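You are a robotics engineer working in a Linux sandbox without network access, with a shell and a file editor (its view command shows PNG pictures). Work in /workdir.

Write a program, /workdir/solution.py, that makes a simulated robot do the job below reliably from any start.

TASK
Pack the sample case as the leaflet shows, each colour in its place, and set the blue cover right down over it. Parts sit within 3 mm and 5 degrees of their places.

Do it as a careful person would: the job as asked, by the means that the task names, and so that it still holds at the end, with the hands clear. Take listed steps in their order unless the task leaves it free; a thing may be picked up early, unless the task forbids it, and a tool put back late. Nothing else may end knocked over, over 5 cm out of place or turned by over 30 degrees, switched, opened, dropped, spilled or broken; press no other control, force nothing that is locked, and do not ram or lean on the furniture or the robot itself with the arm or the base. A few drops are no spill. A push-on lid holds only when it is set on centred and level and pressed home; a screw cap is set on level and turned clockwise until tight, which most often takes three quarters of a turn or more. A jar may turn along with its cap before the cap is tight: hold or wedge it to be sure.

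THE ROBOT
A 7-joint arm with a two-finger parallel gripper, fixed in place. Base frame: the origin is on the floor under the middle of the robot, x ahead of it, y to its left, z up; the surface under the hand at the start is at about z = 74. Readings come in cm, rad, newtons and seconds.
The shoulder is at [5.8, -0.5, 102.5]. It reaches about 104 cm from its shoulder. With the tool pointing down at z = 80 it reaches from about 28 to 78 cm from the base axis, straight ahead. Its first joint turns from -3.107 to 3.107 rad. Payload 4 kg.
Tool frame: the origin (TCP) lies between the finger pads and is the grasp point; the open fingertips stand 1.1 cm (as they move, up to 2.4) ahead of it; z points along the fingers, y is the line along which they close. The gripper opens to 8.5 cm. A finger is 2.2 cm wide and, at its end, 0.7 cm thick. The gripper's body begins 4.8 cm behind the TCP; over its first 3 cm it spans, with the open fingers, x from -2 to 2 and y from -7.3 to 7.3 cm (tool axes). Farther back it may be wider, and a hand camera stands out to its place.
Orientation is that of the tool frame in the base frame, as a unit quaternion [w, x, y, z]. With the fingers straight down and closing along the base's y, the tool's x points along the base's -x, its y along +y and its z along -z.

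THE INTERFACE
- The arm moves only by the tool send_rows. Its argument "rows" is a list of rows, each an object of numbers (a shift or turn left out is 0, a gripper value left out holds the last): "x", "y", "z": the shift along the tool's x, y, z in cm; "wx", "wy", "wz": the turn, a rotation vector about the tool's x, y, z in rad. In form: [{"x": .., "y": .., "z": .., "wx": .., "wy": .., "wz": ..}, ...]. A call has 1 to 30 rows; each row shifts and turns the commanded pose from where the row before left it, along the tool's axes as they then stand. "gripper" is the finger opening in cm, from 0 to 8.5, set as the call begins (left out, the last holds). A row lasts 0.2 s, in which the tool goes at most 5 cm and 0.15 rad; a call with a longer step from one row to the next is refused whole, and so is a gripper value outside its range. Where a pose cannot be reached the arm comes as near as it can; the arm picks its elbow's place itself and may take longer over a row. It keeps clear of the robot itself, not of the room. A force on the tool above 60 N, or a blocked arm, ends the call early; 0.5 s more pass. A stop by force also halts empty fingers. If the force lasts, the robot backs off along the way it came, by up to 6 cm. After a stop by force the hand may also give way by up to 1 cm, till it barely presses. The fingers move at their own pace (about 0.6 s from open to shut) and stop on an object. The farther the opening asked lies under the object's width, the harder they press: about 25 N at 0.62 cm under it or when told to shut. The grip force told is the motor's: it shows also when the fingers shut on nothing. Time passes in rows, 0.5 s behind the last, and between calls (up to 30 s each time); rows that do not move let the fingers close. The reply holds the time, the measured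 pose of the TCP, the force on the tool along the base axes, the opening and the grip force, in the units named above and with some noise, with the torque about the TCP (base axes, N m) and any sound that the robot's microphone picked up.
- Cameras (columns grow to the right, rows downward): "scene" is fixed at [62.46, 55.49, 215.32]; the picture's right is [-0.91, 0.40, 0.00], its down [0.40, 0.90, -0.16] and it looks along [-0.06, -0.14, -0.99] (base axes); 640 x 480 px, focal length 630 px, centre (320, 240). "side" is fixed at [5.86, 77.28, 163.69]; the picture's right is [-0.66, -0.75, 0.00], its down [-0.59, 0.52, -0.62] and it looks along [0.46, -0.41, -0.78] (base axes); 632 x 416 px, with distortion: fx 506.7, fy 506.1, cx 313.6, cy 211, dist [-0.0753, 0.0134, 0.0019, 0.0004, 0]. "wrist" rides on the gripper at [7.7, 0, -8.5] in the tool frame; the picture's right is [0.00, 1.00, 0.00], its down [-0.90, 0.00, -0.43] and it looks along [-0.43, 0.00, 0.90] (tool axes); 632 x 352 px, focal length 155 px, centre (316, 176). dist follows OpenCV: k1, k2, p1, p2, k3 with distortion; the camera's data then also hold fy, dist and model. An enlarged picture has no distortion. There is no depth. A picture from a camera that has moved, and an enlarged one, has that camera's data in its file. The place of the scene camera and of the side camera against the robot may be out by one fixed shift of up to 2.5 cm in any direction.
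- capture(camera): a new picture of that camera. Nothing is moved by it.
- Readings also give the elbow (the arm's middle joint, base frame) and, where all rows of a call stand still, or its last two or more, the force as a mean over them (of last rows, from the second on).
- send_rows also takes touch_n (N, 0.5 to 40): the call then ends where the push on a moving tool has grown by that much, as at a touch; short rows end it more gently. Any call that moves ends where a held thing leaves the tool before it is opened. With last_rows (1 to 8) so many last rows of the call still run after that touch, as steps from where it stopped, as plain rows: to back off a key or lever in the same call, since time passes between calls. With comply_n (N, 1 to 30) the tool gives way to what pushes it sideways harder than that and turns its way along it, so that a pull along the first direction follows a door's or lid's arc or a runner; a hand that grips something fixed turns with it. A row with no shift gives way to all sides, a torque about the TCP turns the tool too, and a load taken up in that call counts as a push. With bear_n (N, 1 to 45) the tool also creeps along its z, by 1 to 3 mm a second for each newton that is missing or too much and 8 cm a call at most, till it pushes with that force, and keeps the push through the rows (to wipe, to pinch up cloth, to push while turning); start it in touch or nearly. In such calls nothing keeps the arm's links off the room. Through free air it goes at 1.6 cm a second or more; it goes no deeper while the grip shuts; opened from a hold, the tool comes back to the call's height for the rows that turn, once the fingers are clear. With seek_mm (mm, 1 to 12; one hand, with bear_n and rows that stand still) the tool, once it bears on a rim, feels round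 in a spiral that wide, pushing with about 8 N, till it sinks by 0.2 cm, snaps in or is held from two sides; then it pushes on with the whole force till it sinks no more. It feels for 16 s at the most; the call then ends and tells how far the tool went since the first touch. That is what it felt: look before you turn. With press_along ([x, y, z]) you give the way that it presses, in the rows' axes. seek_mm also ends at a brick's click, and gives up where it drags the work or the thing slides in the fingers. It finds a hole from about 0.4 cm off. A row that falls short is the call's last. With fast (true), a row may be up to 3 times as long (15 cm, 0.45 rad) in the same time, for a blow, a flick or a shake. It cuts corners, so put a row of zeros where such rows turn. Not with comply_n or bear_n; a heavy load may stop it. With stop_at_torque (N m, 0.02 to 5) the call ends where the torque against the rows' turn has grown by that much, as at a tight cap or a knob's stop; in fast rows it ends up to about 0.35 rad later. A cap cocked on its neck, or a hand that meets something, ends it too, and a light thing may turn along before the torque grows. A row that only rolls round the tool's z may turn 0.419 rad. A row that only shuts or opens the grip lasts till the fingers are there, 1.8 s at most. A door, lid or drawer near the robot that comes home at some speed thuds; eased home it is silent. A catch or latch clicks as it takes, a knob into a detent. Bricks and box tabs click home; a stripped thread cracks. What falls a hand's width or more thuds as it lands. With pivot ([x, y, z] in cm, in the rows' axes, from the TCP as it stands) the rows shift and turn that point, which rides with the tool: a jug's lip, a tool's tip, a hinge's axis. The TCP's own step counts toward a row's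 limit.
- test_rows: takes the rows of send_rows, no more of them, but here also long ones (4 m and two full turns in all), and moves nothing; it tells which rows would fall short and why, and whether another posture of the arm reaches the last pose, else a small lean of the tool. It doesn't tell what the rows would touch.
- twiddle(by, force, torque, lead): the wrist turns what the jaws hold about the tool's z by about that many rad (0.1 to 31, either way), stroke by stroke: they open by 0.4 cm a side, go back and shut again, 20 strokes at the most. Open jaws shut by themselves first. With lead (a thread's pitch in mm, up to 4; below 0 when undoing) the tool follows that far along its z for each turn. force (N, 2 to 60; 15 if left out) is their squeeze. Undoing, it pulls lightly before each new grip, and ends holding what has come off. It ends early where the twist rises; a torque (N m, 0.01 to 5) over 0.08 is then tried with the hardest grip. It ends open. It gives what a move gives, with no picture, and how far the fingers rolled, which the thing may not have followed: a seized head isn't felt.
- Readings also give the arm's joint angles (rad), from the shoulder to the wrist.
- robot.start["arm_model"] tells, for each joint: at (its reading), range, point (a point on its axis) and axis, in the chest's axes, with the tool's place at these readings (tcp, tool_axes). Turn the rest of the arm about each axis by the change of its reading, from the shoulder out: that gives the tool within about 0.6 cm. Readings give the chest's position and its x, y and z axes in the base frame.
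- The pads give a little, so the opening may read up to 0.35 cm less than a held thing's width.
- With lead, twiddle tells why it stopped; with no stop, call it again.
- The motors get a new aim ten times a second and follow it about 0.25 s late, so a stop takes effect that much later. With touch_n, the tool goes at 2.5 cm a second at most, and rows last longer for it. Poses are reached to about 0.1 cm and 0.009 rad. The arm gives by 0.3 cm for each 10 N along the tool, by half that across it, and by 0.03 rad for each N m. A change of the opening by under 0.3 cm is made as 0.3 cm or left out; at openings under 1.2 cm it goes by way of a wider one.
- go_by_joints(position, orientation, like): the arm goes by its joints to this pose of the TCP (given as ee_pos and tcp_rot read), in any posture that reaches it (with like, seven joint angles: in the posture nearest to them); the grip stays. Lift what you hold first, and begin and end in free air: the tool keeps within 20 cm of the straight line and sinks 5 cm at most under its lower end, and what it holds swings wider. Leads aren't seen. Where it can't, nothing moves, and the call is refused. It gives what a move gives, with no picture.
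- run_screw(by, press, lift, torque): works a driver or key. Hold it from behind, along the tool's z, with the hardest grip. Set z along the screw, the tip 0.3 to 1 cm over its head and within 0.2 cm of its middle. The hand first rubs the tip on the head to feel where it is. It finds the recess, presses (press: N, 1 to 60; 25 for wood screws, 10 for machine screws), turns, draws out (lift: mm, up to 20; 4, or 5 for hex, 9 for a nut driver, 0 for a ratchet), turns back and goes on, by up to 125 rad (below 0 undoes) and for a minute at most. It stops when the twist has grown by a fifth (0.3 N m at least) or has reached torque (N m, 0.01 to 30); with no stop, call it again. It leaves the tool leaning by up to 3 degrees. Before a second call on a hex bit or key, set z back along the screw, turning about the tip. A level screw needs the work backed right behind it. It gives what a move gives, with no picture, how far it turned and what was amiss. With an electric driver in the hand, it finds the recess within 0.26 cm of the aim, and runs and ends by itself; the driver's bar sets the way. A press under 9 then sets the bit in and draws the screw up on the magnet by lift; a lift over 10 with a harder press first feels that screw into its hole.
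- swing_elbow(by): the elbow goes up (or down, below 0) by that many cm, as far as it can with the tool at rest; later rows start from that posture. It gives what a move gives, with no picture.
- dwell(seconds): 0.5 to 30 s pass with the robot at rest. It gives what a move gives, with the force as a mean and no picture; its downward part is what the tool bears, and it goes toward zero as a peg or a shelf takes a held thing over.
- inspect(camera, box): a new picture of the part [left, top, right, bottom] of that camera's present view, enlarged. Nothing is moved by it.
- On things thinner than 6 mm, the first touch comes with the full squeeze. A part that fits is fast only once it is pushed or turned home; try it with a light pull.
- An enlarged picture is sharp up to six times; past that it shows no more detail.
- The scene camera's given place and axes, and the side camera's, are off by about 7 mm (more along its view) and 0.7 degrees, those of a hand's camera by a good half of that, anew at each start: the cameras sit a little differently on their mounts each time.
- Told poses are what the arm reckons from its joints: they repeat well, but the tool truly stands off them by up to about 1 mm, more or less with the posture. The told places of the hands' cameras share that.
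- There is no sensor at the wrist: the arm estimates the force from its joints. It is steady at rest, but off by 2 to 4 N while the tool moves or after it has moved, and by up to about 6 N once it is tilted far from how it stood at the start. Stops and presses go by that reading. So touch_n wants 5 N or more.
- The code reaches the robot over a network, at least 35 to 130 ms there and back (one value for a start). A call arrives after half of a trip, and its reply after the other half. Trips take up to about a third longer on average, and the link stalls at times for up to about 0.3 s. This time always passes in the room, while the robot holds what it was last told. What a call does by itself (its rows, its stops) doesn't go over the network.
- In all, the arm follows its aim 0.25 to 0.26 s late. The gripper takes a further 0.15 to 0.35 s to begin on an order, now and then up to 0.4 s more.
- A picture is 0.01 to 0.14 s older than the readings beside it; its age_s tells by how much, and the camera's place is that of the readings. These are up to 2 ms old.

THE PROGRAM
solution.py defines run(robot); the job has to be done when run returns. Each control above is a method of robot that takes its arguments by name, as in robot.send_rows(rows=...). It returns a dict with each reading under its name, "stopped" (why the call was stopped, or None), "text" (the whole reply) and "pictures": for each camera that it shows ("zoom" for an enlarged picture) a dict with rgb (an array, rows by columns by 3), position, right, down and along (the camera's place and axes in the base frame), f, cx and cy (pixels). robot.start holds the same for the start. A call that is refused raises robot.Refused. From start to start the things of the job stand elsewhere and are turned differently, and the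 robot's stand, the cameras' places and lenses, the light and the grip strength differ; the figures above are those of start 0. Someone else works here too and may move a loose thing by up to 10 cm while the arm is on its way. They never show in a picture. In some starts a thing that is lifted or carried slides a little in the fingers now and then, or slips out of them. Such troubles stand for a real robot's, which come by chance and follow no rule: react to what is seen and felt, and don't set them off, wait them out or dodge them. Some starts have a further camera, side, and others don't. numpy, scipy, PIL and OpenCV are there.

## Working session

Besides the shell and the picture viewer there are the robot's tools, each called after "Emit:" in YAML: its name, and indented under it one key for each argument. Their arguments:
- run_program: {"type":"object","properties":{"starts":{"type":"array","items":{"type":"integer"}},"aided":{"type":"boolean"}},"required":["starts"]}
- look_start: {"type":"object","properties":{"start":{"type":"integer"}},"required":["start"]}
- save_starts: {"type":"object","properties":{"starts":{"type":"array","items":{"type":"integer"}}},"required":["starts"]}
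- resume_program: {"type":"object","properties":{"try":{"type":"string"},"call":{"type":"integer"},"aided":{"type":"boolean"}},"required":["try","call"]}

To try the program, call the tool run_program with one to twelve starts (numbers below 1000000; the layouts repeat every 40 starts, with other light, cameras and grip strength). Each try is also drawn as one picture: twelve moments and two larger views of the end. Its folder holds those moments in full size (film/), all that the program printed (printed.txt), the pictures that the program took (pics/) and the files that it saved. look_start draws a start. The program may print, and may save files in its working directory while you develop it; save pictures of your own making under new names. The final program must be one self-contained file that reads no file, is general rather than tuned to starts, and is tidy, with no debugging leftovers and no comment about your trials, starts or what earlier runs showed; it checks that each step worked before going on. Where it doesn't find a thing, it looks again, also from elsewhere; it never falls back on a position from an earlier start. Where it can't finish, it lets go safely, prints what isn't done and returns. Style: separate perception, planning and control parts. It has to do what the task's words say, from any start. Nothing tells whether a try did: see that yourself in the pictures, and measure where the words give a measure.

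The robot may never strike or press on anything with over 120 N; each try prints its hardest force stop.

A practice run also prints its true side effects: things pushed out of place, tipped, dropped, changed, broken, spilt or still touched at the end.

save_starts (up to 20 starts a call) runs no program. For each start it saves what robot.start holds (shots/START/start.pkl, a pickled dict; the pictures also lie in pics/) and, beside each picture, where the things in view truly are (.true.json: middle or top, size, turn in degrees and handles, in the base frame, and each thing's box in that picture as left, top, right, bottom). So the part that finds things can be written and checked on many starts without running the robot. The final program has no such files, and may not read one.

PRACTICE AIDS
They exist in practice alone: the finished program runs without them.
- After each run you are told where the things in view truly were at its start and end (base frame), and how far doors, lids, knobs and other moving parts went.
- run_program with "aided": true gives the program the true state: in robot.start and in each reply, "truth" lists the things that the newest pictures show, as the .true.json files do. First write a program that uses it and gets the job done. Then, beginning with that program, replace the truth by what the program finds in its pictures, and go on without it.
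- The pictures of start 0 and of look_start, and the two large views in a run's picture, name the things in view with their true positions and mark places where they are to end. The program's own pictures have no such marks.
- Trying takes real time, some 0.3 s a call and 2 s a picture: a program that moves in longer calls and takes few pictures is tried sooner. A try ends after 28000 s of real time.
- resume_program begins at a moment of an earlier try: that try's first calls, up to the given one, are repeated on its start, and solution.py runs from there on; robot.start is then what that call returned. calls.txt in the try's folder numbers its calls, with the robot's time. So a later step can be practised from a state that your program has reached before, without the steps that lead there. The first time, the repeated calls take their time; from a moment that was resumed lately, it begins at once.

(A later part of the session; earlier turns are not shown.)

```bash
cd /workdir && cat src/e_plan.py src/f_grasp.py
```

```text
# =============================================================================
# Planning
# =============================================================================


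class Arm:
    """Reach and joint angles of the arm, reckoned with its elbow up."""
    LOW = np.array([-2.9, -2.0, -1.0, 0.33, -2.0, 0.25, -2.85])
    HIGH = np.array([2.9, 2.0, 1.0, 2.42, 2.0, 1.95, 2.85])

    def __init__(self, start):
        model = start["arm_model"]
        joints = np.array(model["point"])
        self.shoulder = np.array([*joints[0, :2], joints[1, 2]]) + start["chest position"]
        self.upper = np.linalg.norm(joints[3] - joints[1])
        self.fore = np.linalg.norm(joints[5] - joints[3])
        self.hand = np.linalg.norm(joints[5] - model["tcp"])

    def polar(self, point):
        x, y = point[:2] - self.shoulder[:2]
        return np.hypot(x, y), np.arctan2(y, x)

    def point(self, radius, azimuth, height):
        return np.array([self.shoulder[0] + radius * np.cos(azimuth),
                         self.shoulder[1] + radius * np.sin(azimuth), height])

    def drawn_in(self, frame, most, least=0.0):
        radius, azimuth = self.polar(frame[:3, 3])
        return pose(self.point(np.clip(radius, least, most), azimuth, frame[2, 3]), frame[:3, :3])

    def joints(self, frames):
        frames = np.asarray(frames).reshape(-1, 4, 4)
        tool_y, tool_z = frames[:, :3, 1], frames[:, :3, 2]
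        wrist = frames[:, :3, 3] - self.hand * tool_z - self.shoulder
        span = np.linalg.norm(wrist, axis=1)
        swing = np.arctan2(wrist[:, 1], wrist[:, 0])
        elbow = np.arccos(np.clip((span ** 2 - self.upper ** 2 - self.fore ** 2)
                                  / (2 * self.upper * self.fore), -1, 1))
        lift = np.arccos(wrist[:, 2] / span) - np.arctan2(self.fore * np.sin(elbow),
                                                          self.upper + self.fore * np.cos(elbow))
        slope = lift + elbow
        forearm = np.stack([np.sin(slope) * np.cos(swing), np.sin(slope) * np.sin(swing),
                            np.cos(slope)], 1)
        sideways = np.stack([-np.sin(swing), np.cos(swing), 0 * swing], 1)
        bend = np.arccos(np.clip((forearm * tool_z).sum(1), -1, 1))
        hinge = unit(np.cross(forearm, tool_z))
        twist = np.arctan2((np.cross(hinge, sideways) * forearm).sum(1), (hinge * sideways).sum(1))
        roll = np.arctan2((np.cross(hinge, tool_y) * tool_z).sum(1), -(hinge * tool_y).sum(1))
        return np.stack([swing, lift, 0 * swing, elbow, twist, bend, roll], 1)

    def ease(self, frames):
        """The least room that any joint has left at any of the frames; below 0 is out of reach."""
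        return self.eases(frames).min()

    def eases(self, frames):
        joints = self.joints(frames)
        return np.minimum(joints - self.LOW, self.HIGH - joints).min(1)

    def follows(self, frames, slack=0.12):
        jumps = np.abs(np.diff(self.joints(frames), axis=0))
        eases = self.eases(frames)
        return eases.min() > min(-slack, eases[0] - 0.01, eases[-1] - 0.01) and (jumps < 1.0).all()


@cache
def finger_skin(opening):
    return skin_of(finger_solids(opening), 0.75)


@cache
def body_skin(opening):
    return skin_of(body_solids(opening) + CAMERA_SOLIDS, 1.6)


def hand_skin(opening):
    opening = round(opening, 1)
    return np.vstack([finger_skin(opening)[::3], body_skin(opening)])


def line(start, end, stride, twist=0.12):
    """Frames along the straight way from start (left out) to end."""
    step = step_between(start, end)
    count = int(np.ceil(max(np.linalg.norm(step[:3]) / stride,
                            np.linalg.norm(step[3:]) / twist, 1)))
    return [nudged(start, step * i / count) for i in range(1, count + 1)]


def eased(start, end):
    """Frames along the straight way from start to end, in small steps at first."""
    step = step_between(start, end)
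    length, gone, frames = np.linalg.norm(step[:3]), 0.0, []
    while gone < length:
        gone = min(gone + np.clip(0.5 * gone, 0.4, 2.0), length)
        frames.append(nudged(start, step * gone / length))
    return frames


def aloft(frame, skin, floor):
    """The frame, raised if need be until all of skin is above floor."""
    return raised(frame, max(0.0, floor - frame[2, 3] - (skin @ frame[2, :3]).min()))


def headroom(points, obstacles, table):
    """How far the points may sink and still pass over the table and the obstacles near them."""
    room = points[:, 2].min() - table - 2.0
    for solid in obstacles:
        heights = corners_of([solid])[:, 2]
        spare = points[:, 2] - heights.max() - 1.0
        low = points[spare < room] * (1, 1, 0)
        near = np.min([solid.distance(low + height * UP)
                       for height in np.linspace(heights.min(), heights.max(), 3)], axis=0) < 2.0
        room = spare[spare < room][near].min(initial=room)
    return room


def skimming(frames, heights):
    """The frames at the heights, but raised where that makes for gentle climbs in good time."""
    steps = np.arange(len(frames))
    apart = np.maximum(np.abs(steps - steps[:, None]) - 1, 0)
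    return [raised(frame, height - frame[2, 3])
            for frame, height in zip(frames, (heights - 2.5 * apart).max(1))]


def sweeps(arm, start, end):
    """The ways round the shoulder from start to end: one for each sense of the wrist's turn."""
    first, last = (np.array([*arm.polar(f[:3, 3]), f[2, 3], *hand_angles(f)]) for f in (start, end))
    change = last - first
    change[3] = wrap(change[3])
    for spin in (change[3], change[3] - np.copysign(2 * np.pi, change[3])):
        change[3] = spin
        length = np.linalg.norm([change[0], change[1] * max(first[0], last[0]), change[2]])
        count = int(np.ceil(max(length / 3.0, np.linalg.norm(change[3:]) / 0.11, 1)))
        states = [first + change * i / count for i in range(1, count + 1)]
        yield [pose(arm.point(*state[:3]), hand_axes(*state[3:])) for state in states]


def routes(arm, start, end, skin, obstacles, floor):
    """Lists of frames that lead round the shoulder from start to end, with skin above floor.

    The direct way comes first, then those nearer to the shoulder, then those with the hand upright.
    """
    floor = min(floor, place(start, skin)[:, 2].min())

    def detour(frame, limit, levelled):
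        if levelled:
            frame = pose(frame[:3, 3], hand_axes(hand_angles(frame)[0], 0))
        return aloft(arm.drawn_in(frame, limit, 36 if levelled else 0), skin, floor)

    def through(stops):
        frames = [start]
        for stop in stops:
            if np.abs(stop - frames[-1]).max() > 1e-6:
                ways = ([aloft(frame, skin, floor) for frame in way]
                        for way in sweeps(arm, frames[-1], stop))
                way = next((way for way in ways if arm.follows([frames[-1], *way])), None)
                if way is None:
                    return None
                frames += way
        return frames[1:] or [end]

    needed = min(1.2, min(clearance(place(frame, skin), obstacles) for frame in (start, end)) - 0.2)
    radius = max(arm.polar(frame[:3, 3])[0] for frame in (start, end))
    for levelled, limit in product((False, True), (200, 72, 66, 60, 52, 44)):
        if limit == 200 or limit < radius:
            frames = through([detour(start, limit, levelled), detour(end, limit, levelled), end])
            if frames and clearance(np.array([place(f, skin) for f in frames]), obstacles) > needed:
                yield frames


def viewpoints(arm, points, distance, obstacles, floor, facing=UP, spin=np.pi):
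    """Hand frames, best first, from which the hand camera has a clear view of the points.

    The camera is to stand about distance from them in the direction facing. spin is the
    wanted yaw of the hand, counted from the way out from the shoulder.
    """
    middle = points.mean(0)
    azimuth = arm.polar(middle)[1]
    options = []
    for swivel, tilt, slope in product(np.radians(np.arange(-165, 166, 15)),
                                       np.radians(np.arange(-70, 31, 10)), (-0.65, -0.4, -0.15)):
        frame = pose(axes=hand_axes(azimuth + np.pi + swivel, tilt))
        sight = (frame @ MOUNT)[:3, :3] @ unit(np.array([0, slope, 1]))
        frame[:3, 3] = middle - distance * sight - place(frame, MOUNT[:3, 3])
        local = place(inverse(frame @ MOUNT), points)
        slopes = local[:, :2] / np.maximum(local[:, 2:], 1e-2)
        cut_off = (np.abs(slopes[:, 0]) > 1.5) | (slopes[:, 1] < -1.05) | (slopes[:, 1] > 0.14)
        options.append((3 * cut_off.mean() + np.linalg.norm(sight + facing)
                        + 0.3 * abs(np.pi + swivel - spin) + 0.2 * abs(slope + 0.4), frame))
    skin = hand_skin(8.5)
    for _, frame in sorted(options, key=lambda option: option[0]):
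        shell = place(frame, skin)
        if (arm.ease(frame) > 0.05 and shell[:, 2].min() > floor
                and clearance(shell, obstacles) > 3.0):
            yield frame


@dataclass(eq=False)
class Grasp:
    """A way to hold a thing. hand is the hand's frame in the thing's frame."""
    hand: np.ndarray
    contact: np.ndarray     # the point of the thing that lies between the pads
    width: float
    approach: float         # the opening on the way to the thing
    release: float          # the opening to let go with
    cost: float


@dataclass
class Grip:
    """A family of grasps with the pads on the same two faces of a thing."""
    axes: np.ndarray        # the turn from the thing's frame to one where the pads close along y
    width: float
    approach: float
    release: float
    bites: tuple            # heights of the contact, each with how far the fingertips pass it
    cost: float = 0.0
    tilts: range = None     # in degrees; for things that have fallen over
    shifts: tuple = (0.0,)  # of the contact, along x


ACROSS, EDGEWAYS, END_TO_END = np.eye(3), turn(np.pi / 2 * UP), ON_ITS_SIDE
UPRIGHT, FROM_THE_SIDE, ALL_ROUND = range(-70, 31, 5), range(-120, -59, 15), range(-180, 180, 15)
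HANDLE_BITES = ((8.2, 0.85), (8.45, 0.6), (8.6, 0.4))
GRIPS = {
    "bobbin": [Grip(ACROSS, 2.6, 4.6, 3.3, ((4.0, 1.3), (4.0, 0.7), (3.7, 0.3))),
               Grip(ACROSS, 2.5, 3.4, 3.4, ((2.6, 0.9), (2.6, 0.4), (4.1, 0.6)), 4.0, FROM_THE_SIDE),
               Grip(END_TO_END, 5.2, 6.2, 6.2, ((2.6, 0.9), (2.6, 0.2)), 5.0, range(1), (0, 0.8))],
    "reel": [Grip(ACROSS, 5.4, 7.2, 6.1, ((1.2, 0.8), (1.4, 0.6), (1.6, 0.4))),
             Grip(ACROSS, 5.4, 6.0, 6.0, ((1.6, 0.4),), 3.0, shifts=(0, -0.7, 0.7))],
    "card": [Grip(ACROSS, 0.7, 2.3, 1.25, ((4.7, 0.9), (4.8, 0.5))),
             Grip(EDGEWAYS, 5.0, 6.6, 5.7, ((4.5, 1.0), (4.3, 0.4), (3.9, -0.4), (3.7, -0.7)), 3.0),
             Grip(EDGEWAYS, 5.0, 5.7, 5.7, ((3.3, 0.1), (5.1, 0.1), (0.8, 0.1)), 8.0, ALL_ROUND),
             Grip(END_TO_END, 5.6, 6.3, 6.3, ((2.8, 0.1),), 9.0, ALL_ROUND, (0, -2.0, 2.0))],
    "cover": [Grip(ACROSS, 1.8, 4.2, 3.2, HANDLE_BITES),
              Grip(EDGEWAYS, 7.0, 8.5, 8.2, HANDLE_BITES, 0.6)]}
HOVER = 9.0
ROOMY, TIGHT = 0.05, -0.45      # the least room for the hand: as a rule, and as a last resort


@cache
def grasps_of(kind):
    grasps = []
    for grip in GRIPS[kind]:
        for (rank, (height, bite)), tilt, shift in product(enumerate(grip.bites),
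                                                           grip.tilts or UPRIGHT, grip.shifts):
            axes, contact = grip.axes @ hand_axes(0, np.radians(tilt)), np.array([shift, 0, height])
            slant = 0 if grip.tilts else (abs(tilt) / 40) ** 1.5 * (1 + (tilt > 0))
            grasps.append(Grasp(pose(contact - (fingertip(grip.width) - bite) * axes[:, 2], axes),
                                contact, grip.width, grip.approach, grip.release,
                                grip.cost + 0.35 * rank + slant + 0.3 * abs(shift)))
    return sorted(grasps, key=lambda grasp: grasp.cost)


def centred(hold, grasp):
    """A thing's frame in the hand's frame, as the closing pads will leave it."""
    planned = inverse(grasp.hand)
    contact = place(hold, grasp.contact) * (1, 0, 1)
    squared = np.cross(hold[:3, :3] @ planned[1, :3], (0, 1, 0))
    axes = turn(squared) @ hold[:3, :3]
    return pose(contact - axes @ grasp.contact, axes)


class Planner:
    """Chooses how to hold a thing so that it can be both picked up and set down."""

    def __init__(self, arm, scene):
        self.arm, self.scene = arm, scene

    def _room(self, hand, grasp, thing_frame, thing, picking):
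        """The least gap that the fingers and the hand leave, on their way down and closing."""
        table, others = self.scene.table, self.scene.solids(thing, *self.scene.covered_by(thing))
        own = [solid.moved(thing_frame) for solid in thing.shape.solids]
        opening = grasp.approach if picking else grasp.release
        tips = place(hand, finger_skin(grasp.width))
        fingers, body = place(hand, finger_skin(opening)), place(hand, body_skin(opening))
        below = min(tips[:, 2].min() - table + 0.1, (body[:, 2].min() - table) / 3)
        if below < 0.3:
            return 3 * below - 0.9
        falling = np.vstack([fingers + lift * UP for lift in (0, 1.5, 3)])
        if (picking and thing.kind == "cover" and own[0].distance(tips).min() < 0.2
                or clearance(falling, own) < (0.1 if picking else -0.1)):
            return -1.0
        beside = [solid for solid in others if solid.frame[2, 3] > table + DECK + 0.5]
        low = [solid for solid in others if solid.frame[2, 3] <= table + DECK + 0.5]
        return min(clearance(np.vstack([tips, falling]), beside),
                   3 * clearance(np.vstack([tips, falling]), low) - 0.4,
                   clearance(np.vstack([body, body + HOVER * UP]), others + own) - 0.4)

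    def best_stance(self, thing, grasp, frames, least_room, picking=False):
        """Of the thing's frames, the one where the hand takes the grasp most easily: cost, frame."""
        hands = np.array(frames) @ grasp.hand
        above = hands + pose(HOVER * UP) - np.eye(4)
        eases = np.minimum(self.arm.eases(hands), self.arm.eases(above))
        costs = (3 * np.maximum(0.3 - eases, 0) + 0.08 * np.abs(self.arm.joints(hands)[:, 6])
                 + 1.5 * np.arccos(np.clip(-hands[:, 2, 2], -1, 1)) ** 4 + 8 * hands[:, 2, 1] ** 2)
        best = np.inf, None
        for k in np.argsort(costs):
            if eases[k] > -0.1 and abs(hands[k, 2, 1]) < 0.65 and costs[k] < best[0]:
                room = self._room(hands[k], grasp, frames[k], thing, picking)
                cost = costs[k] + 1.2 * np.exp(-room / 0.5)
                if room > least_room and cost < best[0]:
                    best = cost, frames[k]
        return best

    def vantage(self, thing, grasp, holder, over):
        """A hand frame at or near over from which the camera sees holder past the held thing."""
        load = [solid.moved(inverse(grasp.hand)) for solid in thing.shape.solids]
        screens = load + finger_solids(grasp.width) + body_solids(grasp.width)[:6]
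        skin = np.vstack([skin_of(load, 3.0), hand_skin(grasp.width)])
        base = holder.solids()[0]
        face = place(base.frame, base.half * lattice(np.linspace(-1, 1, 7), np.linspace(-1, 1, 5), [1]))
        enough = 0.7 if thing is self.scene.cover else 0.25
        options = [(-1.0, over)]
        for shift in (np.zeros(3), *np.vstack([reach * spokes(12) for reach in (7, 14, 19, 24)])):
            frame = pose(over[:3, 3] + shift, over[:3, :3])
            if not shift.any() or self.arm.ease(frame) > 0 and clearance(
                    place(frame, skin), self.scene.leaflet.solids()) > 2:
                points = place(inverse(frame), face)
                local = place(inverse(MOUNT), points)
                seen = (np.abs(local[:, :2]) < (1.9, 1.1) * local[:, 2:]).all(1)
                for solid in screens:
                    seen &= ~solid.hides(MOUNT[:3, 3], points, 0.3)
                options.append((min(seen.mean(), enough) - 0.01 * np.linalg.norm(shift), frame))
        return max(options, key=lambda option: option[0])[1]

    def transfer(self, thing, goal, room):
        """The cheapest grasp that brings a thing straight to goal, and the thing's frame for it."""
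        starts, goals = equivalents(thing.kind, thing.frame, True), equivalents(thing.kind, goal)
        least, best = np.inf, None
        for grasp in grasps_of(thing.kind):
            if grasp.cost < least:
                taking, taken = self.best_stance(thing, grasp, starts, room, picking=True)
                if grasp.cost + taking < least:
                    cost = grasp.cost + taking + self.best_stance(thing, grasp, goals, room)[0]
                    if cost < least:
                        least, best = cost, (grasp, taken, None)
        return best

    def _free_spots(self, thing):
        """The handiest few spots of the table with room for the thing: its frames at each."""
        scene, picked = self.scene, []
        others = scene.solids(thing)
        for rest, period in RESTS[thing.kind][:1 if thing.kind == "reel" else None]:
            skin, spots = place(rest, skin_of(thing.shape.solids, 3.0)), []
            for radius, azimuth in product(range(40, 80, 4), np.arange(-2, 2, 0.08)):
                spot, rooms = self.arm.point(radius, azimuth, scene.table), {}
                for yaw in np.arange(0, max(period, 0.1), np.pi / 8):
                    points = place(upright(spot, yaw), skin)
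                    if (points[:, :2] @ scene.area[:, :2].T + scene.area[:, 2] < 0).all():
                        rooms[yaw] = clearance(points, others)
                frames = [upright(spot, yaw) @ rest for yaw in rooms if rooms[yaw] > 2.0]
                if frames:
                    spots.append((abs(radius - 57) / 5 - min(max(rooms.values()), 8), spot, frames))
            spots.sort(key=lambda entry: entry[0])
            for _ in range(6):
                if spots:
                    picked.append(spots[0][2])
                    spots = [e for e in spots if np.linalg.norm(e[1] - spots[0][1]) > 8]
        return picked

    def parking(self, thing, grasp, held):
        """The thing's frame at a free spot, for setting it down: at rest, or else just as held."""
        spots = self._free_spots(thing)
        for spot in spots:
            frames = [f for frame in spot for f in equivalents(thing.kind, frame, True)]
            frame = self.best_stance(thing, grasp, frames, TIGHT)[1]
            if frame is not None:
                return frame
        skin = np.vstack([corners_of(thing.shape.solids), place(grasp.hand, hand_skin(grasp.width))])
        for spot in spots:
            frame = aloft(pose(spot[0][:3, 3] - 20 * UP, held[:3, :3]), skin, self.scene.table)
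            if self.arm.ease(frame @ grasp.hand) > -0.1:
                return frame
        raise Trouble(f"there is no room to set the {thing} down")

    def fingertips_on(self, card):
        """A hand frame that puts the shut fingertips on the middle of a standing card's top."""
        standing = upright(card.frame[:3, 3], yaw_of(card.frame))
        for grasp, frame in product(grasps_of("card"), equivalents("card", standing)):
            axes = (frame @ grasp.hand)[:3, :3]
            tips = finger_skin(0.0) @ axes.T
            lowest = tips[tips[:, 2] < tips[:, 2].min() + 0.01].mean(0)
            hand = pose(place(card.frame, 2 * card.middle) - lowest, axes)
            if grasp.width < 1 and self.arm.ease([hand, raised(hand, HOVER)]) > 0:
                return hand
        raise Trouble(f"the {card} is out of reach")

    def _usable(self, thing, grasps, frames, room, picking=False):
        """Those of the grasps that suit the thing in one of the frames: cost, grasp and frame."""
        frames = [f for frame in frames for f in equivalents(thing.kind, frame, True)]
        for before, grasp, *_ in grasps:
            cost, frame = self.best_stance(thing, grasp, frames, room, picking)
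            if frame is not None:
                yield before + cost, grasp, frame

    def stopover(self, thing, goal, room):
        """A move to a free spot that leads on to goal: the grasp, and the thing's two frames.

        If no one such move is enough, it leads on to a spot where the thing can stand upright.
        """
        def cheapest(options):
            return sorted(options, key=lambda option: option[0])

        grasps, spots = [(g.cost, g) for g in grasps_of(thing.kind)], self._free_spots(thing)
        takings = cheapest(self._usable(thing, grasps, [thing.frame], room, True))
        for goals in ([goal], sum(spots[:2], [])) if takings and spots else ():
            settings = cheapest(self._usable(thing, grasps, goals, room))
            for spot in spots:
                ways = []
                for frame in spot:
                    there = next(self._usable(thing, takings, [frame], room), None)
                    onward = next(self._usable(thing, settings, [frame], room, True), None)
                    if there and onward:
                        ways.append((there[0] + onward[0], there[1], frame))
                if ways:
                    _, grasp, frame = cheapest(ways)[0]
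                    return grasp, next(t[2] for t in takings if t[1] is grasp), frame
        return None

    def next_move(self, thing, direct=True):
        """The grasp, the thing's frame for it, and a stopover if it cannot go straight home."""
        goal = self.scene.case.frame @ thing.seat_in_case()
        for room in (ROOMY, TIGHT):
            move = direct and self.transfer(thing, goal, room) or self.stopover(thing, goal, room)
            if move:
                return move
        return None
```

```bash
cd /workdir && cat src/g_control.py; cat dev/trace.py dev/drop.py dev/build.sh dev/sum.py dev/rep.py dev/lib.py dev/ed.py
```

```text
# =============================================================================
# Control
# =============================================================================


class Hand:
    """Moves the tool and takes pictures. Keeps track of the pose that was last commanded."""
    ROW_KEYS = ("x", "y", "z", "wx", "wy", "wz")

    def __init__(self, robot, arm):
        self.robot, self.arm = robot, arm
        self.reading = robot.start
        self.mount_error = np.zeros(6)
        # The camera's told pose is finer than the tool's; the tool's is kept in step with it.
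        self.shift, self.skew = np.zeros(3), np.eye(3)
        self.aim = self.frame
        self.lens = robot.start["pictures"]["wrist"]
        self.size = np.array(self.lens["rgb"].shape[1::-1])
        self.window = [int(v) for v in np.tile(self.size, 2) * (0.25, 0.06, 0.75, 0.56)]

    @property
    def frame(self):
        w, x, y, z = self.reading["tcp_rot"]
        return pose(self.reading["ee_pos"] + self.shift,
                    self.skew @ Rotation.from_quat([x, y, z, w]).as_matrix())

    @property
    def opening(self):
        return float(np.clip(self.reading["width"], 0.0, 8.5))

    def elbow_up(self):
        apart = wrap(self.reading["joint angles"] - self.arm.joints(self.frame)[0])
        return np.abs(apart).max() < 1.0

    def _rows(self, frames):
        return [dict(zip(self.ROW_KEYS, map(float, step_between(a, b))))
                for a, b in zip([self.aim, *frames], frames)]

    def _send(self, frames, **options):
        self.reading = self.robot.send_rows(rows=self._rows(frames), **options)
        if self.reading["stopped"]:
            self.aim = self.frame
        else:
            self.aim = frames[-1]
        if "left the tool" in (self.reading["stopped"] or ""):
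            raise Trouble("what the fingers held has slipped out")
        return self.reading["stopped"]

    def _settle_aim(self):
        error = step_between(self.aim, self.frame)
        astray = np.linalg.norm(error[:3]) > 0.4 or np.linalg.norm(error[3:]) > 0.03
        self.aim = nudged(self.aim, error * (1.0 if astray else 0.4))
        if np.linalg.norm(error[:3]) > 1.5:
            raise Trouble("the arm fell short")

    def can_follow(self, frames):
        frames = frames[::-1][::int(np.ceil(len(frames) / 30))][::-1]
        return "would fall short" not in self.robot.test_rows(rows=self._rows(frames))["text"]

    def follow(self, frames, **options):
        """Go through frames in free air."""
        for first in range(0, len(frames), 30):
            stopped = self._send(frames[first:first + 30], **options)
            if stopped:
                raise Trouble(stopped)
            if first + 30 >= len(frames) or np.abs(self.aim - self.frame).max() > 1.5:
                self._settle_aim()

    def go(self, target, stride=2.0, **options):
        self.follow(line(self.aim, target, stride), **options)

    def feel(self, target, force, stride):
        """Go straight to target and tell whether something was touched on the way."""
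        start = self.aim
        frames = line(start, target, stride)
        for first in range(0, len(frames), 30):
            if self._send(frames[first:first + 30], touch_n=force):
                way = unit(target[:3, 3] - start[:3, 3])
                gone = (self.frame[:3, 3] - start[:3, 3]) @ way
                self.aim = pose(start[:3, 3] + gone * way, target[:3, :3])
                if np.linalg.norm(self.aim[:3, 3] - self.frame[:3, 3]) > 0.3:
                    self.aim = self.frame
                return True
        if np.abs(self.aim - self.frame).max() < 0.15:
            self._settle_aim()
        return False

    def seek(self, force, width_mm):
        """Bear down, and feel round in a spiral till the held thing sinks into its seat."""
        self._send([self.aim] * 3, bear_n=force, seek_mm=width_mm,
                   press_along=(-UP @ self.aim[:3, :3]).tolist())
        self.aim = self.frame

    def wait(self, seconds):
        self.reading = self.robot.dwell(seconds=seconds)

    def grip(self, opening):
        self._send([self.aim], gripper=float(opening))

    def swing_to(self, target):
        """Go to target by the joints, which also brings the elbow up. Tells whether it could."""
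        x, y, z, w = Rotation.from_matrix(self.skew.T @ target[:3, :3]).as_quat()
        try:
            self.reading = self.robot.go_by_joints(
                position=(target[:3, 3] - self.shift).tolist(),
                orientation=[float(w), float(x), float(y), float(z)],
                like=self.arm.joints(target)[0].tolist())
        except self.robot.Refused:
            return False
        self.aim = target
        self._settle_aim()
        if self.reading["stopped"]:
            raise Trouble(self.reading["stopped"])
        return True

    def picture(self, points=None, box=None):
        """A picture from the hand camera, enlarged to the points or the box if given."""
        if points is not None:
            box = self._box_round(points)
        if box is None:
            picture = self.robot.capture(camera="wrist")["pictures"]["wrist"]
        else:
            picture = self.robot.inspect(camera="wrist", box=box)["pictures"]["zoom"]
        view = View(picture, self.mount_error, self.opening)
        before = self.frame
        shift, skew = view.hand[:3, 3] - before[:3, 3], (view.hand @ inverse(before))[:3, :3]
        self.shift, self.skew = self.shift + shift, skew @ self.skew
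        self.aim = pose(self.aim[:3, 3] + shift, skew @ self.aim[:3, :3])
        return view

    def _box_round(self, points):
        lens, size = self.lens, self.size
        local = place(inverse(nudged(self.frame @ MOUNT, self.mount_error)), points)
        pixels = [lens["cx"], lens["cy"]] + lens["f"] * local[:, :2] / np.maximum(local[:, 2:], 0.1)
        low, high = np.clip(pixels.min(0) - 5, 0, size), np.clip(pixels.max(0) + 5, 0, size)
        extent = size * np.clip(((high - low) / size).max(), 1 / 6, 1)
        corner = np.clip((low + high - extent) / 2, 0, size - extent)
        return [int(round(v)) for v in (*corner, *(corner + extent))]




# ---------------- development trace (not part of the final program) ----------------
import pickle,time,traceback,io,sys,warnings; warnings.filterwarnings('ignore',message='Gimbal')
np.set_printoptions(precision=3,suppress=True,linewidth=200)
_T=open('trace.txt','w'); _PICS=[]; _S={'truth':{},'t':0,'packer':None,'n':0}
def _log(*a): print(*a,file=_T,flush=True)
def _tname(t): return {'bobbin':f'{t.colour} silk bobbin','card':f'{t.colour} wool card','reel':f'{t.colour} braid reel','case':'sample case','cover':'case cover'}.get(t.kind)
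def _terr(t):
    tr=_S['truth'].get(_tname(t))
    if tr is None or t.frame is None: return ''
    h={'bobbin':2.6,'card':2.8,'reel':1.0,'case':2.5,'cover':4.6}[t.kind]
    return f"truth-err {place(t.frame,(0,0,h))-tr['centre']} tilt {tr['tilt']}"
_View=View
class View(_View):
    def __init__(s,picture,mount_error=np.zeros(6),opening=None):
        _View.__init__(s,picture,mount_error,opening); s.n=len(_PICS); P=_S['packer']
        _PICS.append(dict(pic={k:(cv2.imencode('.png',v)[1] if k=='rgb' else v) for k,v in picture.items()},mount=mount_error,opening=opening,fits=[],truth=dict(_S['truth']),
            things=[(t.kind,t.colour,t.frame,t.seat,t.packed) for t in P.scene.things],table=P.scene.table,held=P.pilot.held and (str(P.pilot.held),P.pilot.grasp.__dict__)))
        _log(f'  picture {s.n} zoom {s.focal/155:.1f}')
def _wrap(cls,name,show):
    f=getattr(cls,name)
    def g(self,*a,**k):
        t0=time.process_time()
        r=f(self,*a,**k); show(self,a,k,r,time.process_time()-t0); return r
    setattr(cls,name,g)
def _pre(cls,name,show):
    f=getattr(cls,name)
    def g(self,*a,**k): show(self,a,k); return f(self,*a,**k)
    setattr(cls,name,g)
_q=lambda r:'FAIL' if not r else f'sup {r.support:.2f} view {r.in_view:.2f} col {r.colour:.2f}'
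_fit=fit
def fit(views,shape,frame,spread,others=(),reach=.4,anchor=None):
    r=_fit(views,shape,frame,spread,others,reach,anchor); _S['last']=r
    for v in views:
        p,_,_,seen=v.outline(shape.moved(r.frame),[*others,*v.screens]); _PICS[v.n]['fits'].append((v.project(p[seen]).astype('f2'),r.support))
    return r
_wrap(Scene,'search',lambda s,a,k,r,t:_log('  search',a[1],_q(r),_terr(a[1]) if r else '',f'{t:.1f}s'))
def _confirm(f):
    def g(s,view,thing,*a,**k):
        b=thing.frame; r=f(s,view,thing,*a,**k); _log(' ',f.__name__,thing,'' if r else 'FAIL',_q(_S['last']),step_between(b,thing.frame) if r else '',_terr(thing)); return r
    return g
Scene.confirm=_confirm(Scene.confirm); Scene.refine=_confirm(Scene.refine)
_wrap(Scene,'search_fallen',lambda s,a,k,r,t:_log('  fallen',a[1],_q(r),_terr(a[1]) if r else '',f'lean {lean_of(r.frame):.2f}' if r else '',f'{t:.1f}s'))
_wrap(Scene,'in_hand',lambda s,a,k,r,t:_log('  in_hand',a[1],_q(r),step_between(a[0].hand@inverse(a[2].hand),r.frame),_terr(Thing(a[1].kind,a[1].colour,r.frame)),f'{t:.1f}s'))
_wrap(Scene,'read_leaflet',lambda s,a,k,r,t:_log('  leaflet',r,[(str(p),p.seat) for p in s.parts]))
_gr=lambda r:r and f"cost {r[0].cost:.2f} (array([{np.degrees(hand_angles(r[0].hand)[0]):.0f}, {np.degrees(hand_angles(r[0].hand)[1]):.0f}, 0])) {r[0].contact} w{r[0].width}"
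_wrap(Planner,'stopover',lambda s,a,k,r,t:_log('STOPOVER',a[0],_gr(r),r and (r[2][:3,3],round(lean_of(r[2]),1)),f'{t:.1f}s'))
_wrap(Planner,'transfer',lambda s,a,k,r,t:_log('PLAN',a[0],_gr(r) or 'cost inf ',f'{t:.1f}s'))
_cal=calibrate
def calibrate(*a): r=_cal(*a); _log('calibrate',r and (r[0],r[1][:3,3],r[2:])); return r
def _sent(s,a,k,r,t):
    R=s.reading; e=step_between(a[0][-1],s.frame); e=np.r_[a[0][-1][:3,:3]@e[:3],a[0][-1][:3,:3]@e[3:]]
    _log(f"    #{_S['n']} t{R['time']:.1f} rows {len(a[0])} {({x:y for x,y in k.items() if x!='press_along'}) or ''} at {s.frame[:3,3].round(2)} err {e} F {np.round(R['wrist_force'],1)} w {R['width']}",(r or '')[:70],*[l for l in R['text'].split('\n') if 'sound' in l.lower() or 'heard' in l.lower()])
_wrap(Hand,'_send',_sent)
_wrap(Hand,'swing_to',lambda s,a,k,r,t:_log('    swing',r,s.frame[:3,3],s.reading['joint angles']))
_wrap(Hand,'can_follow',lambda s,a,k,r,t:r or _log('    cannot follow'))
_wrap(Scene,'seated',lambda s,a,k,r,t:_log('  seated',a[1],r,_q(_S['last']),step_between(s.case.frame@a[1].seat_in_case(),a[1].frame),_terr(a[1])))
for _c,_n in product((Handler,Scout),('take','insert','let_go','find_again','survey','read_leaflet','set_down','free_hand','check_packed','check_bulky','straighten')):
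    if hasattr(_c,_n): _pre(_c,_n,lambda s,a,k,n=_n:_log(n.upper(),*[x for x in a if isinstance(x,Thing)]))
_pre(Job,'__init__',lambda s,a,k:_S.update(packer=s))
_pre(Trouble,'__init__',lambda s,a,k:_log('TROUBLE',*a))
class _Robot:
    def __init__(s,r): s._r=r
    def __getattr__(s,n):
        f=getattr(s._r,n)
        if not callable(f) or n=='Refused': return f
        def g(**k):
            r=f(**k); _S['n']+=1
            if r.get('truth') and r.get('pictures'): _S['truth']={t['name']:t for t in r['truth']}
            return r
        return g
_run=run
def run(robot):
    t0=time.time()
    try: _run(_Robot(robot))
    except Exception: _log(traceback.format_exc()); print(traceback.format_exc()[-300:])
    finally: pickle.dump(_PICS,open('pics.pkl','wb')); _log('END real',round(time.time()-t0),'cpu',round(time.process_time()))


# ---------------- development: emulated drops (not part of the final program) ----------------
_D={'rng':None,'at':None,'P':{'bobbin':.3,'card':.35,'reel':.5,'cover':.5},'n':{}}
_take0=Handler.take
def _take(s,thing,grasp,frame):
    if _D['rng'] is None: _D['rng']=np.random.default_rng(int(np.asarray(s.hand.robot.start['pictures']['wrist']['rgb']).sum())+_SALT)
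    _take0(s,thing,grasp,frame); r=_D['rng']
    _D['at']=r.uniform(-.15,1) if not _D['n'].get(thing) and r.random()<_D['P'][thing.kind] else None
    _D['n'][thing]=1
Handler.take=_take
_SALT=3
_follow0=Hand.follow
def _follow(s,frames,**k):
    P=_S['packer'].pilot; who=sys._getframe(1).f_code.co_name
    if P.held and _D['at'] is not None and (who=='_sweep' or who=='rise' and _D['at']<0):
        i=len(frames)//2 if who=='rise' else int(max(0,_D['at'])*min(len(frames)-1,29)); _D['at']=None
        if i: s._send(frames[:i])
        _log('DROP',P.held,'from',P.held_frame()[:3,3].round(1))
        try: s._send(frames[i:i+4],gripper=min(8.5,s.opening+.9))
        except Trouble: pass
        s.grip(0.0); raise Trouble('what the fingers held has slipped out')
    _follow0(s,frames,**k)
Hand.follow=_follow
def _work(s):
    sc=s.scene; fewest,idle=len(sc.still_to_pack()),0
    while fewest:
        s._attempt(s._step); left=len(sc.still_to_pack())
        fewest,idle=min(fewest,left),0 if left<fewest else idle+1
        if idle>=18 or s.setbacks>=3 and not s.pilot.held:
            lost=[t for t in sc.parts if t.lost]; t=(lost or sc.still_to_pack())[0]; _log('GIVEUP',t)
            if t is sc.cover or s.pilot.held or sc.area is None: return
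            sc.parts.remove(t); idle=s.setbacks=0; fewest=len(sc.still_to_pack())
            if t.lost: sc.things.remove(t)
Job.work=_work
#!/bin/bash
# usage: build.sh [extra files...]
cd /workdir; cat src/*.py "$@" > solution.py; python3 -c "import ast;ast.parse(open('/workdir/solution.py').read())" && wc -l solution.py
# short summary of runs: sum.py rundir...
import sys,re
for d in sys.argv[1:]:
    L=open(d+'/trace.txt').read().split('\n'); out=[]; drop=False
    for i,l in enumerate(L):
        if l.startswith('PLAN'):
            m=re.match(r'PLAN (.*) cost (\S+) (?:\(array\(\[\s*(\S+),\s*(\S+),)?',l); out.append(' |'+''.join(w[:2] for w in m[1].split())+(f'({m[4]})' if m[4] and abs(float(m[4]))>20 else '')+('e' if m[3] and abs(float(m[3]))>45 else ''))
        elif 'seek_mm' in l: out.append('s')
        elif l.startswith('DROP'): out.append(f'\n  L{i+1} '+l); drop=True
        elif 'slipped out' in l: out.append('' if drop else f'\n  L{i+1} REAL-SLIP'); drop=False
        elif l.startswith('FIND_AGAIN'): out.append(' F'+''.join(w[:2] for w in l.split()[1:]))
        elif l.startswith('STRAIGHTEN'): out.append(' STR'+l.split()[1][:2])
        elif l.startswith('STOPOVER'): out.append(' STOP')
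        elif l.startswith('  fallen'):
            m=re.search(r'sup (\S+).*?(?:err (.*) tilt (\S+))? lean (\S+)',l); out.append(f" f({m[1]} lean {m[4]}"+(f" tilt {m[3]} e {max(abs(float(x)) for x in m[2].strip('[]').split()):.1f})" if m[2] else ')') if m else ' f-')
        elif l.startswith(('TROUBLE','GIVEUP')): out.append(f'\n    L{i+1} '+l[:110].replace('TROUBLE ','')+' ')
        elif 'swing' in l and out: out.append('~')
        elif 'seated' in l and 'False' in l: out.append(f'\n    L{i+1} '+l[:170]+'\n   ')
        elif l.startswith(('END','Traceback')) or 'Error' in l: out.append(' '+l[:100])
    print(d,''.join(out))
# rebuild the program's state at a saved picture
from mock import *
def state(run,n):
    P=pickle.load(open(f'/workdir/runs/{run}/pics.pkl','rb')); p=P[n]; s=int(run.split('start')[1])%40
    def view(n):
        q=P[n]; pic=dict(q['pic']); pic['rgb']=cv2.imdecode(pic['rgb'],1); return View(pic,q['mount'],q['opening'])
    st=pickle.load(open(f'/workdir/shots/{s}/start.pkl','rb'))
    J=Job(type('R',(),dict(start=st,Refused=KeyError))); J.hand.J=J; sc=J.scene; sc.table=p['table']
    known={(k,c):(f,seat,packed) for k,c,f,seat,packed in p['things']}
    for t in sc.things:
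        t.frame,t.seat,t.packed=known.get((t.kind,t.colour),(None,None,False)); t.lost=t.frame is None
    v=view(n); J.hand.aim=v.hand; J.hand.op=p['opening']; J.hand.rows=1
    sc.area=ConvexHull(np.vstack([f[:2,3]+d for k,c,f,*_ in P[13]['things'] if f is not None for d in ((3,3),(-3,-3),(3,-3),(-3,3))])).equations
    if p['held']: J.pilot.held=next(t for t in sc.things if str(t)==p['held'][0]); J.pilot.grasp=Grasp(**p['held'][1])
    return J,sc,view,P
def thing(sc,name): return next(t for t in sc.things if str(t)==name)
import sys,pickle,glob,json,time; sys.path.insert(0,'/workdir/dev')
from util import *
import os
for _f in sorted(glob.glob('/workdir/src/*.py')): exec(compile(open(_f).read(),_f,'exec'))
np.set_printoptions(precision=3,suppress=True,linewidth=170)
def truth0(s):
    R={}
    for f in glob.glob(f'/workdir/shots/{s}/pics/*.true.json'):
        T=json.load(open(f)); T=T if isinstance(T,list) else T.get('things',T)
        R.update({t['name']:t for t in T})
    return R
def tname(t):
    return {'bobbin':f'{t.colour} silk bobbin','card':f'{t.colour} wool card','reel':f'{t.colour} braid reel','case':'sample case','cover':'case cover','leaflet':'leaflet'}[t.kind]
def img(v): return np.ascontiguousarray((v.colours*255).clip(0,255).astype('u1'))
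def draw(im,v,shape,others=(),col=(0,255,0),k=1):
    p,n,c,seen=v.outline(shape,others)
    for u,ok in zip(v.project(p),seen):
        if abs(u).max()<3000: cv2.circle(im,tuple(int(x) for x in (u*k-.5)*16),12,col if ok else (255,0,255),-1,cv2.LINE_AA,4)
    return im
def tframe(t): return upright([*t['centre'][:2],t['foot_top_z'][0]],np.radians(t['yaw']))
def dimfit(items,build,p0,free,reach=.15,iters=6,pose_free=(0,1,5),verbose=True):
    """items: [(views,frame,others)], build(p)->Shape with stable row order. Fits named dims."""
    p=dict(p0); F=[it[1] for it in items]
    def pts(v,sh):
        points,along,side,rounding,contrast=np.split(sh.edges,[3,6,9,10],axis=1)
        sight=points-v.eye; ac=np.cross(along,sight); span=np.linalg.norm(ac,axis=1,keepdims=True)
        ac=unit(ac)*np.sign((ac*side).sum(1,keepdims=True)); g=np.clip(rounding/span,0,.9)
        return points+rounding*(np.sqrt(1-g*g)*ac-g*unit(sight-(sight*along).sum(1)[:,None]*along))
    for it in range(iters):
        M=[]; sh=build(p); rc=reach*(1-.7*it/iters)
        for k,(V,_,oth) in enumerate(items):
            s=sh.moved(F[k])
            for v in V:
                P,N,C,seen=v.outline(s,[*oth,*v.screens]); seen&=v.frames(P)
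                if seen.sum()<5: continue
                A=pts(v,s); idx=np.array([np.abs(A-q).sum(1).argmin() for q in P[seen]])
                off,ok=find_edges(v,P[seen],N[seen],C[seen],max(2,rc*v.pixels_per_cm(P[seen].mean(0))))
                M.append((k,v,idx[ok],(v.project(P[seen])+off[:,None]*N[seen])[ok],N[seen][ok]))
        n=len(pose_free)
        def fr(z,k): d=np.zeros(6); d[list(pose_free)]=z[len(free)+n*k:len(free)+n*k+n]; return nudged(F[k],d)
        def res(z):
            s=build({**p,**dict(zip(free,z))}); S=[s.moved(fr(z,k)) for k in range(len(F))]
            return np.concatenate([((v.project(pts(v,S[k])[i])-q)*N).sum(1) for k,v,i,q,N in M]+[3*(z[:len(free)]-[p0[f] for f in free]),z[len(free):]])
        r=least_squares(res,np.r_[[p[f] for f in free],np.zeros(n*len(F))],loss='cauchy',f_scale=.6)
        p.update(zip(free,r.x)); F=[fr(r.x,k) for k in range(len(F))]
    if verbose: print({k:round(float(p[k]),3) for k in free},'med px',np.median(abs(r.fun)).round(2),len(r.fun))
    return p,F
def load(s):
    if s==2:
        L=pickle.load(open('/workdir/runs/007_start2/log.pkl','rb')); TR=truth0(2)
        V=[View(l[2]['pictures']['zoom'],opening=l[1]['width']) for l in L[:17]]; C=V[:7]
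    else:
        LOG,TR=pickle.load(open(f'/workdir/runs/009_start{s}/log.pkl','rb'))
        V=C=[View(p,opening=8.5) for t,p in LOG if t in('calib','survey')]
    sc=Scene(); sc.case.frame=tframe(TR['sample case'])
    m,Cf,e=calibrate(C,sc)
    for v in V: v.correct(m)
    for th in sc.things:
        if tname(th) in TR if th.kind not in('rack','leaflet') else 0: th.frame=tframe(TR[tname(th)])
    sc.case.frame=Cf
    return V,sc,TR
ORDER={'bobbin':['blue','yellow','red','green','orange','purple'],'card':['brown','cream','teal','pink'],'reel':['green','red']}
def true_scene(s):
    TR=truth0(s); sc=Scene()
    for th in sc.things:
        if th.kind!='rack' and tname(th) in TR: th.frame=tframe(TR[tname(th)])
        if th.kind in ORDER: th.seat=ORDER[th.kind].index(th.colour)
    sc.leaflet.frame=pickle.load(open('/workdir/dev/leaflets.pkl','rb'))[s]
    P=np.array([c.frame[:3,3] for c in sc.parts if c.kind=='card' and c.frame is not None]); d=P[-1]-P[0]
    sc.rack.frame=upright([*P.mean(0)[:2],74],np.arctan2(d[1],d[0]))
    return sc,Arm(pickle.load(open(f'/workdir/shots/{s}/start.pkl','rb')))
def sub(f,*pairs):
    f='/workdir/src/'+f; s=open(f).read()
    for a,b in zip(pairs[::2],pairs[1::2]):
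        assert s.count(a)==1,(f,a,s.count(a)); s=s.replace(a,b)
    open(f,'w').write(s)
def cut(f,a,b,new):
    f='/workdir/src/'+f; s=open(f).read(); i=s.index(a); j=s.index(b,i) if b else len(s)
    open(f,'w').write(s[:i]+new+s[j:])
```

```bash
cd /workdir && cat runs/020_start37/trace.txt | grep -v '^    #' | head -80; cat dev/util.py; ls shots; ls runs/020_start37
```

```text
SURVEY
    swing True [ 34.58  28.04 107.96] [0.738, 0.218, -0.045, 1.501, 0.01, 1.426, -0.003]
  picture 0 zoom 2.0
  picture 1 zoom 2.0
  picture 2 zoom 2.0
  picture 3 zoom 2.0
  picture 4 zoom 2.0
  search leaflet FAIL  0.7s
  search case sup 0.96 view 0.92 col 0.83 truth-err [ 0.534 -0.066  0.701] tilt 0 8.6s
  search cover sup 0.99 view 0.72 col 0.90 truth-err [0.516 0.039 0.817] tilt 0 0.5s
  search rack sup 0.90 view 0.55 col 0.86  3.5s
  picture 5 zoom 2.0
  search leaflet FAIL  0.1s
  picture 6 zoom 2.0
  search leaflet FAIL  0.0s
  picture 7 zoom 2.0
  search leaflet FAIL  0.0s
  picture 8 zoom 2.0
  search leaflet FAIL  0.0s
  picture 9 zoom 2.0
  search leaflet FAIL  0.0s
  picture 10 zoom 2.0
  search leaflet FAIL  0.0s
TROUBLE the case or the leaflet was not found
SURVEY
  picture 11 zoom 2.0
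  picture 12 zoom 2.0
  picture 13 zoom 2.0
  picture 14 zoom 2.0
  picture 15 zoom 2.0
  search leaflet FAIL  0.6s
  picture 16 zoom 2.0
  search leaflet FAIL  0.2s
  picture 17 zoom 2.0
  search leaflet FAIL  0.0s
  picture 18 zoom 2.0
  search leaflet FAIL  0.0s
  picture 19 zoom 2.0
  search leaflet FAIL  0.0s
  picture 20 zoom 2.0
  search leaflet FAIL  0.0s
  picture 21 zoom 2.0
  search leaflet FAIL  0.0s
TROUBLE the case or the leaflet was not found
SURVEY
  picture 22 zoom 2.0
  picture 23 zoom 2.0
  picture 24 zoom 2.0
  picture 25 zoom 2.0
  picture 26 zoom 2.0
  search leaflet FAIL  0.6s
  picture 27 zoom 2.0
  search leaflet FAIL  0.1s
  picture 28 zoom 2.0
  search leaflet FAIL  0.0s
  picture 29 zoom 2.0
  search leaflet FAIL  0.0s
  picture 30 zoom 2.0
  search leaflet FAIL  0.0s
  picture 31 zoom 2.0
  search leaflet FAIL  0.0s
    swing True [ 54.558 -38.595 108.069] [-0.667, 0.473, 0.017, 1.197, -0.014, 1.089, 0.01]
  picture 32 zoom 2.0
  search leaflet FAIL  0.0s
TROUBLE the case or the leaflet was not found
GIVEUP red bobbin
END real 110 cpu 16
import cv2,numpy as np
def tile(ims,cols,out,rgb=True,scale=1):
    h=max(i.shape[0] for i in ims); w=max(i.shape[1] for i in ims)
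    ims=[cv2.copyMakeBorder(np.ascontiguousarray(i),0,h-i.shape[0],0,w-i.shape[1],0) for i in ims]
    while len(ims)%cols: ims.append(ims[0]*0)
    im=np.vstack([np.hstack(ims[k:k+cols]) for k in range(0,len(ims),cols)])
    if scale!=1: im=cv2.resize(im,None,fx=scale,fy=scale,interpolation=cv2.INTER_AREA if scale<1 else cv2.INTER_CUBIC)
    cv2.imwrite(out,im[:,:,::-1] if rgb else im)
0
1
10
11
12
13
14
15
16
17
18
19
2
20
21
22
23
24
25
26
27
28
29
3
30
31
32
33
34
35
36
37
38
39
4
5
6
7
8
9
calls.txt
film
film.png
pics
pics.pkl
printed.txt
solution.py
trace.txt
```

```bash
cd /workdir && python3 dev/sum.py runs/020_start*
```

```text
runs/020_start12  |blbo |yebo
  L99 DROP yellow bobbin from [44.7 42.6 84.1] Fyebo f(0.86 lean 1.58 tilt 90 e 0.0) |yebo STOP |yebo(-45) |rebo~ |grbos |orbos |pubos |brca |crca |teca |pica
  L402 DROP pink card from [50.7 -1.4 75.4] Fpica f(0.80 lean 0.07 tilt 1 e 0.4) |pica
    L453 the pink card is not held as it should be  Fra Fra Fra Fra
    L499 the pink card could not be brought over its place  Fpica f(0.82 lean 1.58 tilt 90 e 0.1) |pica STOP |pica STOP
    L530 the pink card cannot be grasped where it seems to be  Fpica f(0.92 lean 1.57 tilt 90 e 0.1)~ |pica STOP |pica STOP
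    L554 the pink card cannot be grasped where it seems to be  Fpica f(0.88 lean 1.57 tilt 90 e 0.1)~ |pica STOP |pica STOP
    L578 the pink card cannot be grasped where it seems to be  Fpica f(0.79 lean 1.58 tilt 90 e 0.2)
    L596 GIVEUP pink card  |grre |rere
  L639 DROP red reel from [ 49.2 -18.2  76.1] Frere f(0.91 lean 0.01 tilt 0 e 0.1) |rere STRbr
    L727   seated orange bobbin False sup 0.80 view 0.68 col 0.96 [ 0.006 -0.002  0.001  0.014  0.011 -0.   ] truth-err [-0.05  -0.007  0.025] tilt 0
    f(0.82 lean 0.01 tilt 0 e 0.0) |co END real 811 cpu 150
runs/020_start13  |blbo |yebo |rebo
  L127 DROP red bobbin from [47.1 50.6 81.9] Frebo f(0.82 lean 1.58 tilt 90 e 0.1) |rebo(-55) |grbo~
  L196 DROP green bobbin from [50.4 42.1 78.9] Fgrbo f(0.80 lean 0.00 tilt 0 e 0.1)~ |grbo |orbo(-35)s
    L282   seated orange bobbin False sup 0.80 view 0.72 col 0.95 [-0. -0.  0. -0.  0.  0.] truth-err [ 0.034 -0.083  0.007] tilt 0
    |pubo
  L305 DROP purple bobbin from [41.9 27.  77.6] Fpubo f(0.82 lean 0.01 tilt 0 e 0.1) |pubo |brca
  L375 DROP brown card from [54.  22.4 81.4] Fbrca f(0.78 lean 0.01 tilt 0 e 0.1) |brcas |crca |teca |picas |grre
  L534 DROP green reel from [65.5 32.7 81.5] Fgrre f(0.95 lean 0.73 tilt 41 e 0.1)~ |grre(-35) |rere
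  L604 DROP red reel from [53.6 13.6 76.4] Frere f(0.87 lean 0.44 tilt 24 e 0.1) |rere STRcr |co(-40)
  L716 DROP cover from [38.1 37.3 82.5] Fco~ f(0.99 lean 0.01 tilt 0 e 0.1)~ |co~ END real 753 cpu 85
runs/020_start27  |blbo |yebo(-30)
  L92 DROP yellow bobbin from [48.5 71.  82. ] Fyebo f(0.88 lean 1.57 tilt 90 e 0.1) |yebo STOP |yebo(-45) |rebo~ |grbos |orbo |pubo |brcas |crca
  L338 DROP cream card from [65.2  8.4 76.6] Fcrca f(0.94 lean 1.88 tilt 107 e 0.1)~ |crca STOP |crca STOP |crca~ |teca
  L453 DROP teal card from [65.7 20.3 81.9] Fteca f(0.89 lean 0.33 tilt 18 e 0.1)~ |tecae |picae
    L537   seated pink card False sup 0.93 view 0.74 col 0.64 [-0. -0.  0. -0.  0.  0.] truth-err [0.03  0.014 0.055] tilt 0
    |grre |rere STRbr STRbr STRbr STRbr STRbr STRbr |co(-60)e~ END real 743 cpu 91
runs/020_start34  |blbo~ |yebos |rebo
  L128 DROP red bobbin from [67.8 25.9 77.6] Frebo f-~ f-
    L180 the red bobbin was not found  Frebo f-~ f-~
    L228 the red bobbin was not found  Frebo f- f-~
    L274 the red bobbin was not found 
    L275 GIVEUP red bobbin  |grbo |orbos |pubo
  L356 DROP purple bobbin from [49.9 27.6 80. ] Fpubo f(0.93 lean 1.56 tilt 90 e 0.1) |pubo(-50) |brca~ |crca |teca
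  L491 DROP teal card from [56.3 29.8 80.1] Fteca f(0.82 lean 1.07 tilt 62 e 0.1)~ |teca(-25)e |picae
  L561 DROP pink card from [60.6  8.6 75.4] Fpica f(0.73 lean 0.09 tilt 0 e 0.5) |picaess |grre
  L642 DROP green reel from [47.7 -1.5 74.9] Fgrre f(0.86 lean 0.01 tilt 0 e 0.1) |grre |rere
  L709 DROP red reel from [73.3 11.3 76.7] Frere f(0.86 lean 0.01 tilt 0 e 0.1) |rere
    L777   seated pink card False sup 0.86 view 0.72 col 0.94 [ 0.032 -0.01   0.02   0.077  0.001 -0.001] truth-err [-0.176  0.009  0.051] tilt 5
    f(0.75 lean 0.13 tilt 5 e 0.0) STRpi~
    L811   seated pink card False sup 0.88 view 0.72 col 0.93 [ 0.05   0.298  0.005  0.127 -0.006 -0.003] truth-err [ 0.061 -0.031  0.046] tilt 5
    f(0.75 lean 0.14 tilt 5 e 0.1) |picae~s |co(-45)e END real 969 cpu 107
runs/020_start37 
    L36 the case or the leaflet was not found 
    L68 the case or the leaflet was not found ~
    L102 the case or the leaflet was not found 
    L103 GIVEUP red bobbin  END real 110 cpu 16
runs/020_start39  |blbos |yebo
  L97 DROP yellow bobbin from [59.1 32.5 81.5] Fyebo f(0.77 lean 0.02 tilt 0 e 0.1)~ |yebo |rebo |grbo |orbo
  L224 DROP orange bobbin from [67.4 35.9 81.4] Forbo f(0.84 lean 1.57 tilt 90 e 0.1) |orbo STOP |orbo |pubo Fca |brca |crca
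  L380 DROP cream card from [69.3  8.6 76.6] Fcrca f(0.93 lean 1.48 tilt 90 e 0.1)~ |crca STOP |crca(-55)e |teca |pica |grre |rere
    L562 the fingers missed the red reel  |rere
    L577 the red reel has moved  |rere
  L598 DROP red reel from [81.2 15.3 76. ] Frere f(0.89 lean 0.01 tilt 0 e 0.0) |rere |co(-55)e
  L686 DROP cover from [56.  47.1 82.6] Fco~ f(0.99 lean 0.00 tilt 0 e 0.1)
    L726   seated teal card False sup 0.92 view 0.84 col 1.00 [-0.01   0.013 -0.018 -0.001  0.001  0.002] truth-err [-0.147  0.085  0.031] tilt 0
    f(0.97 lean 0.00 tilt 0 e 0.1) |co~ END real 717 cpu 82
```

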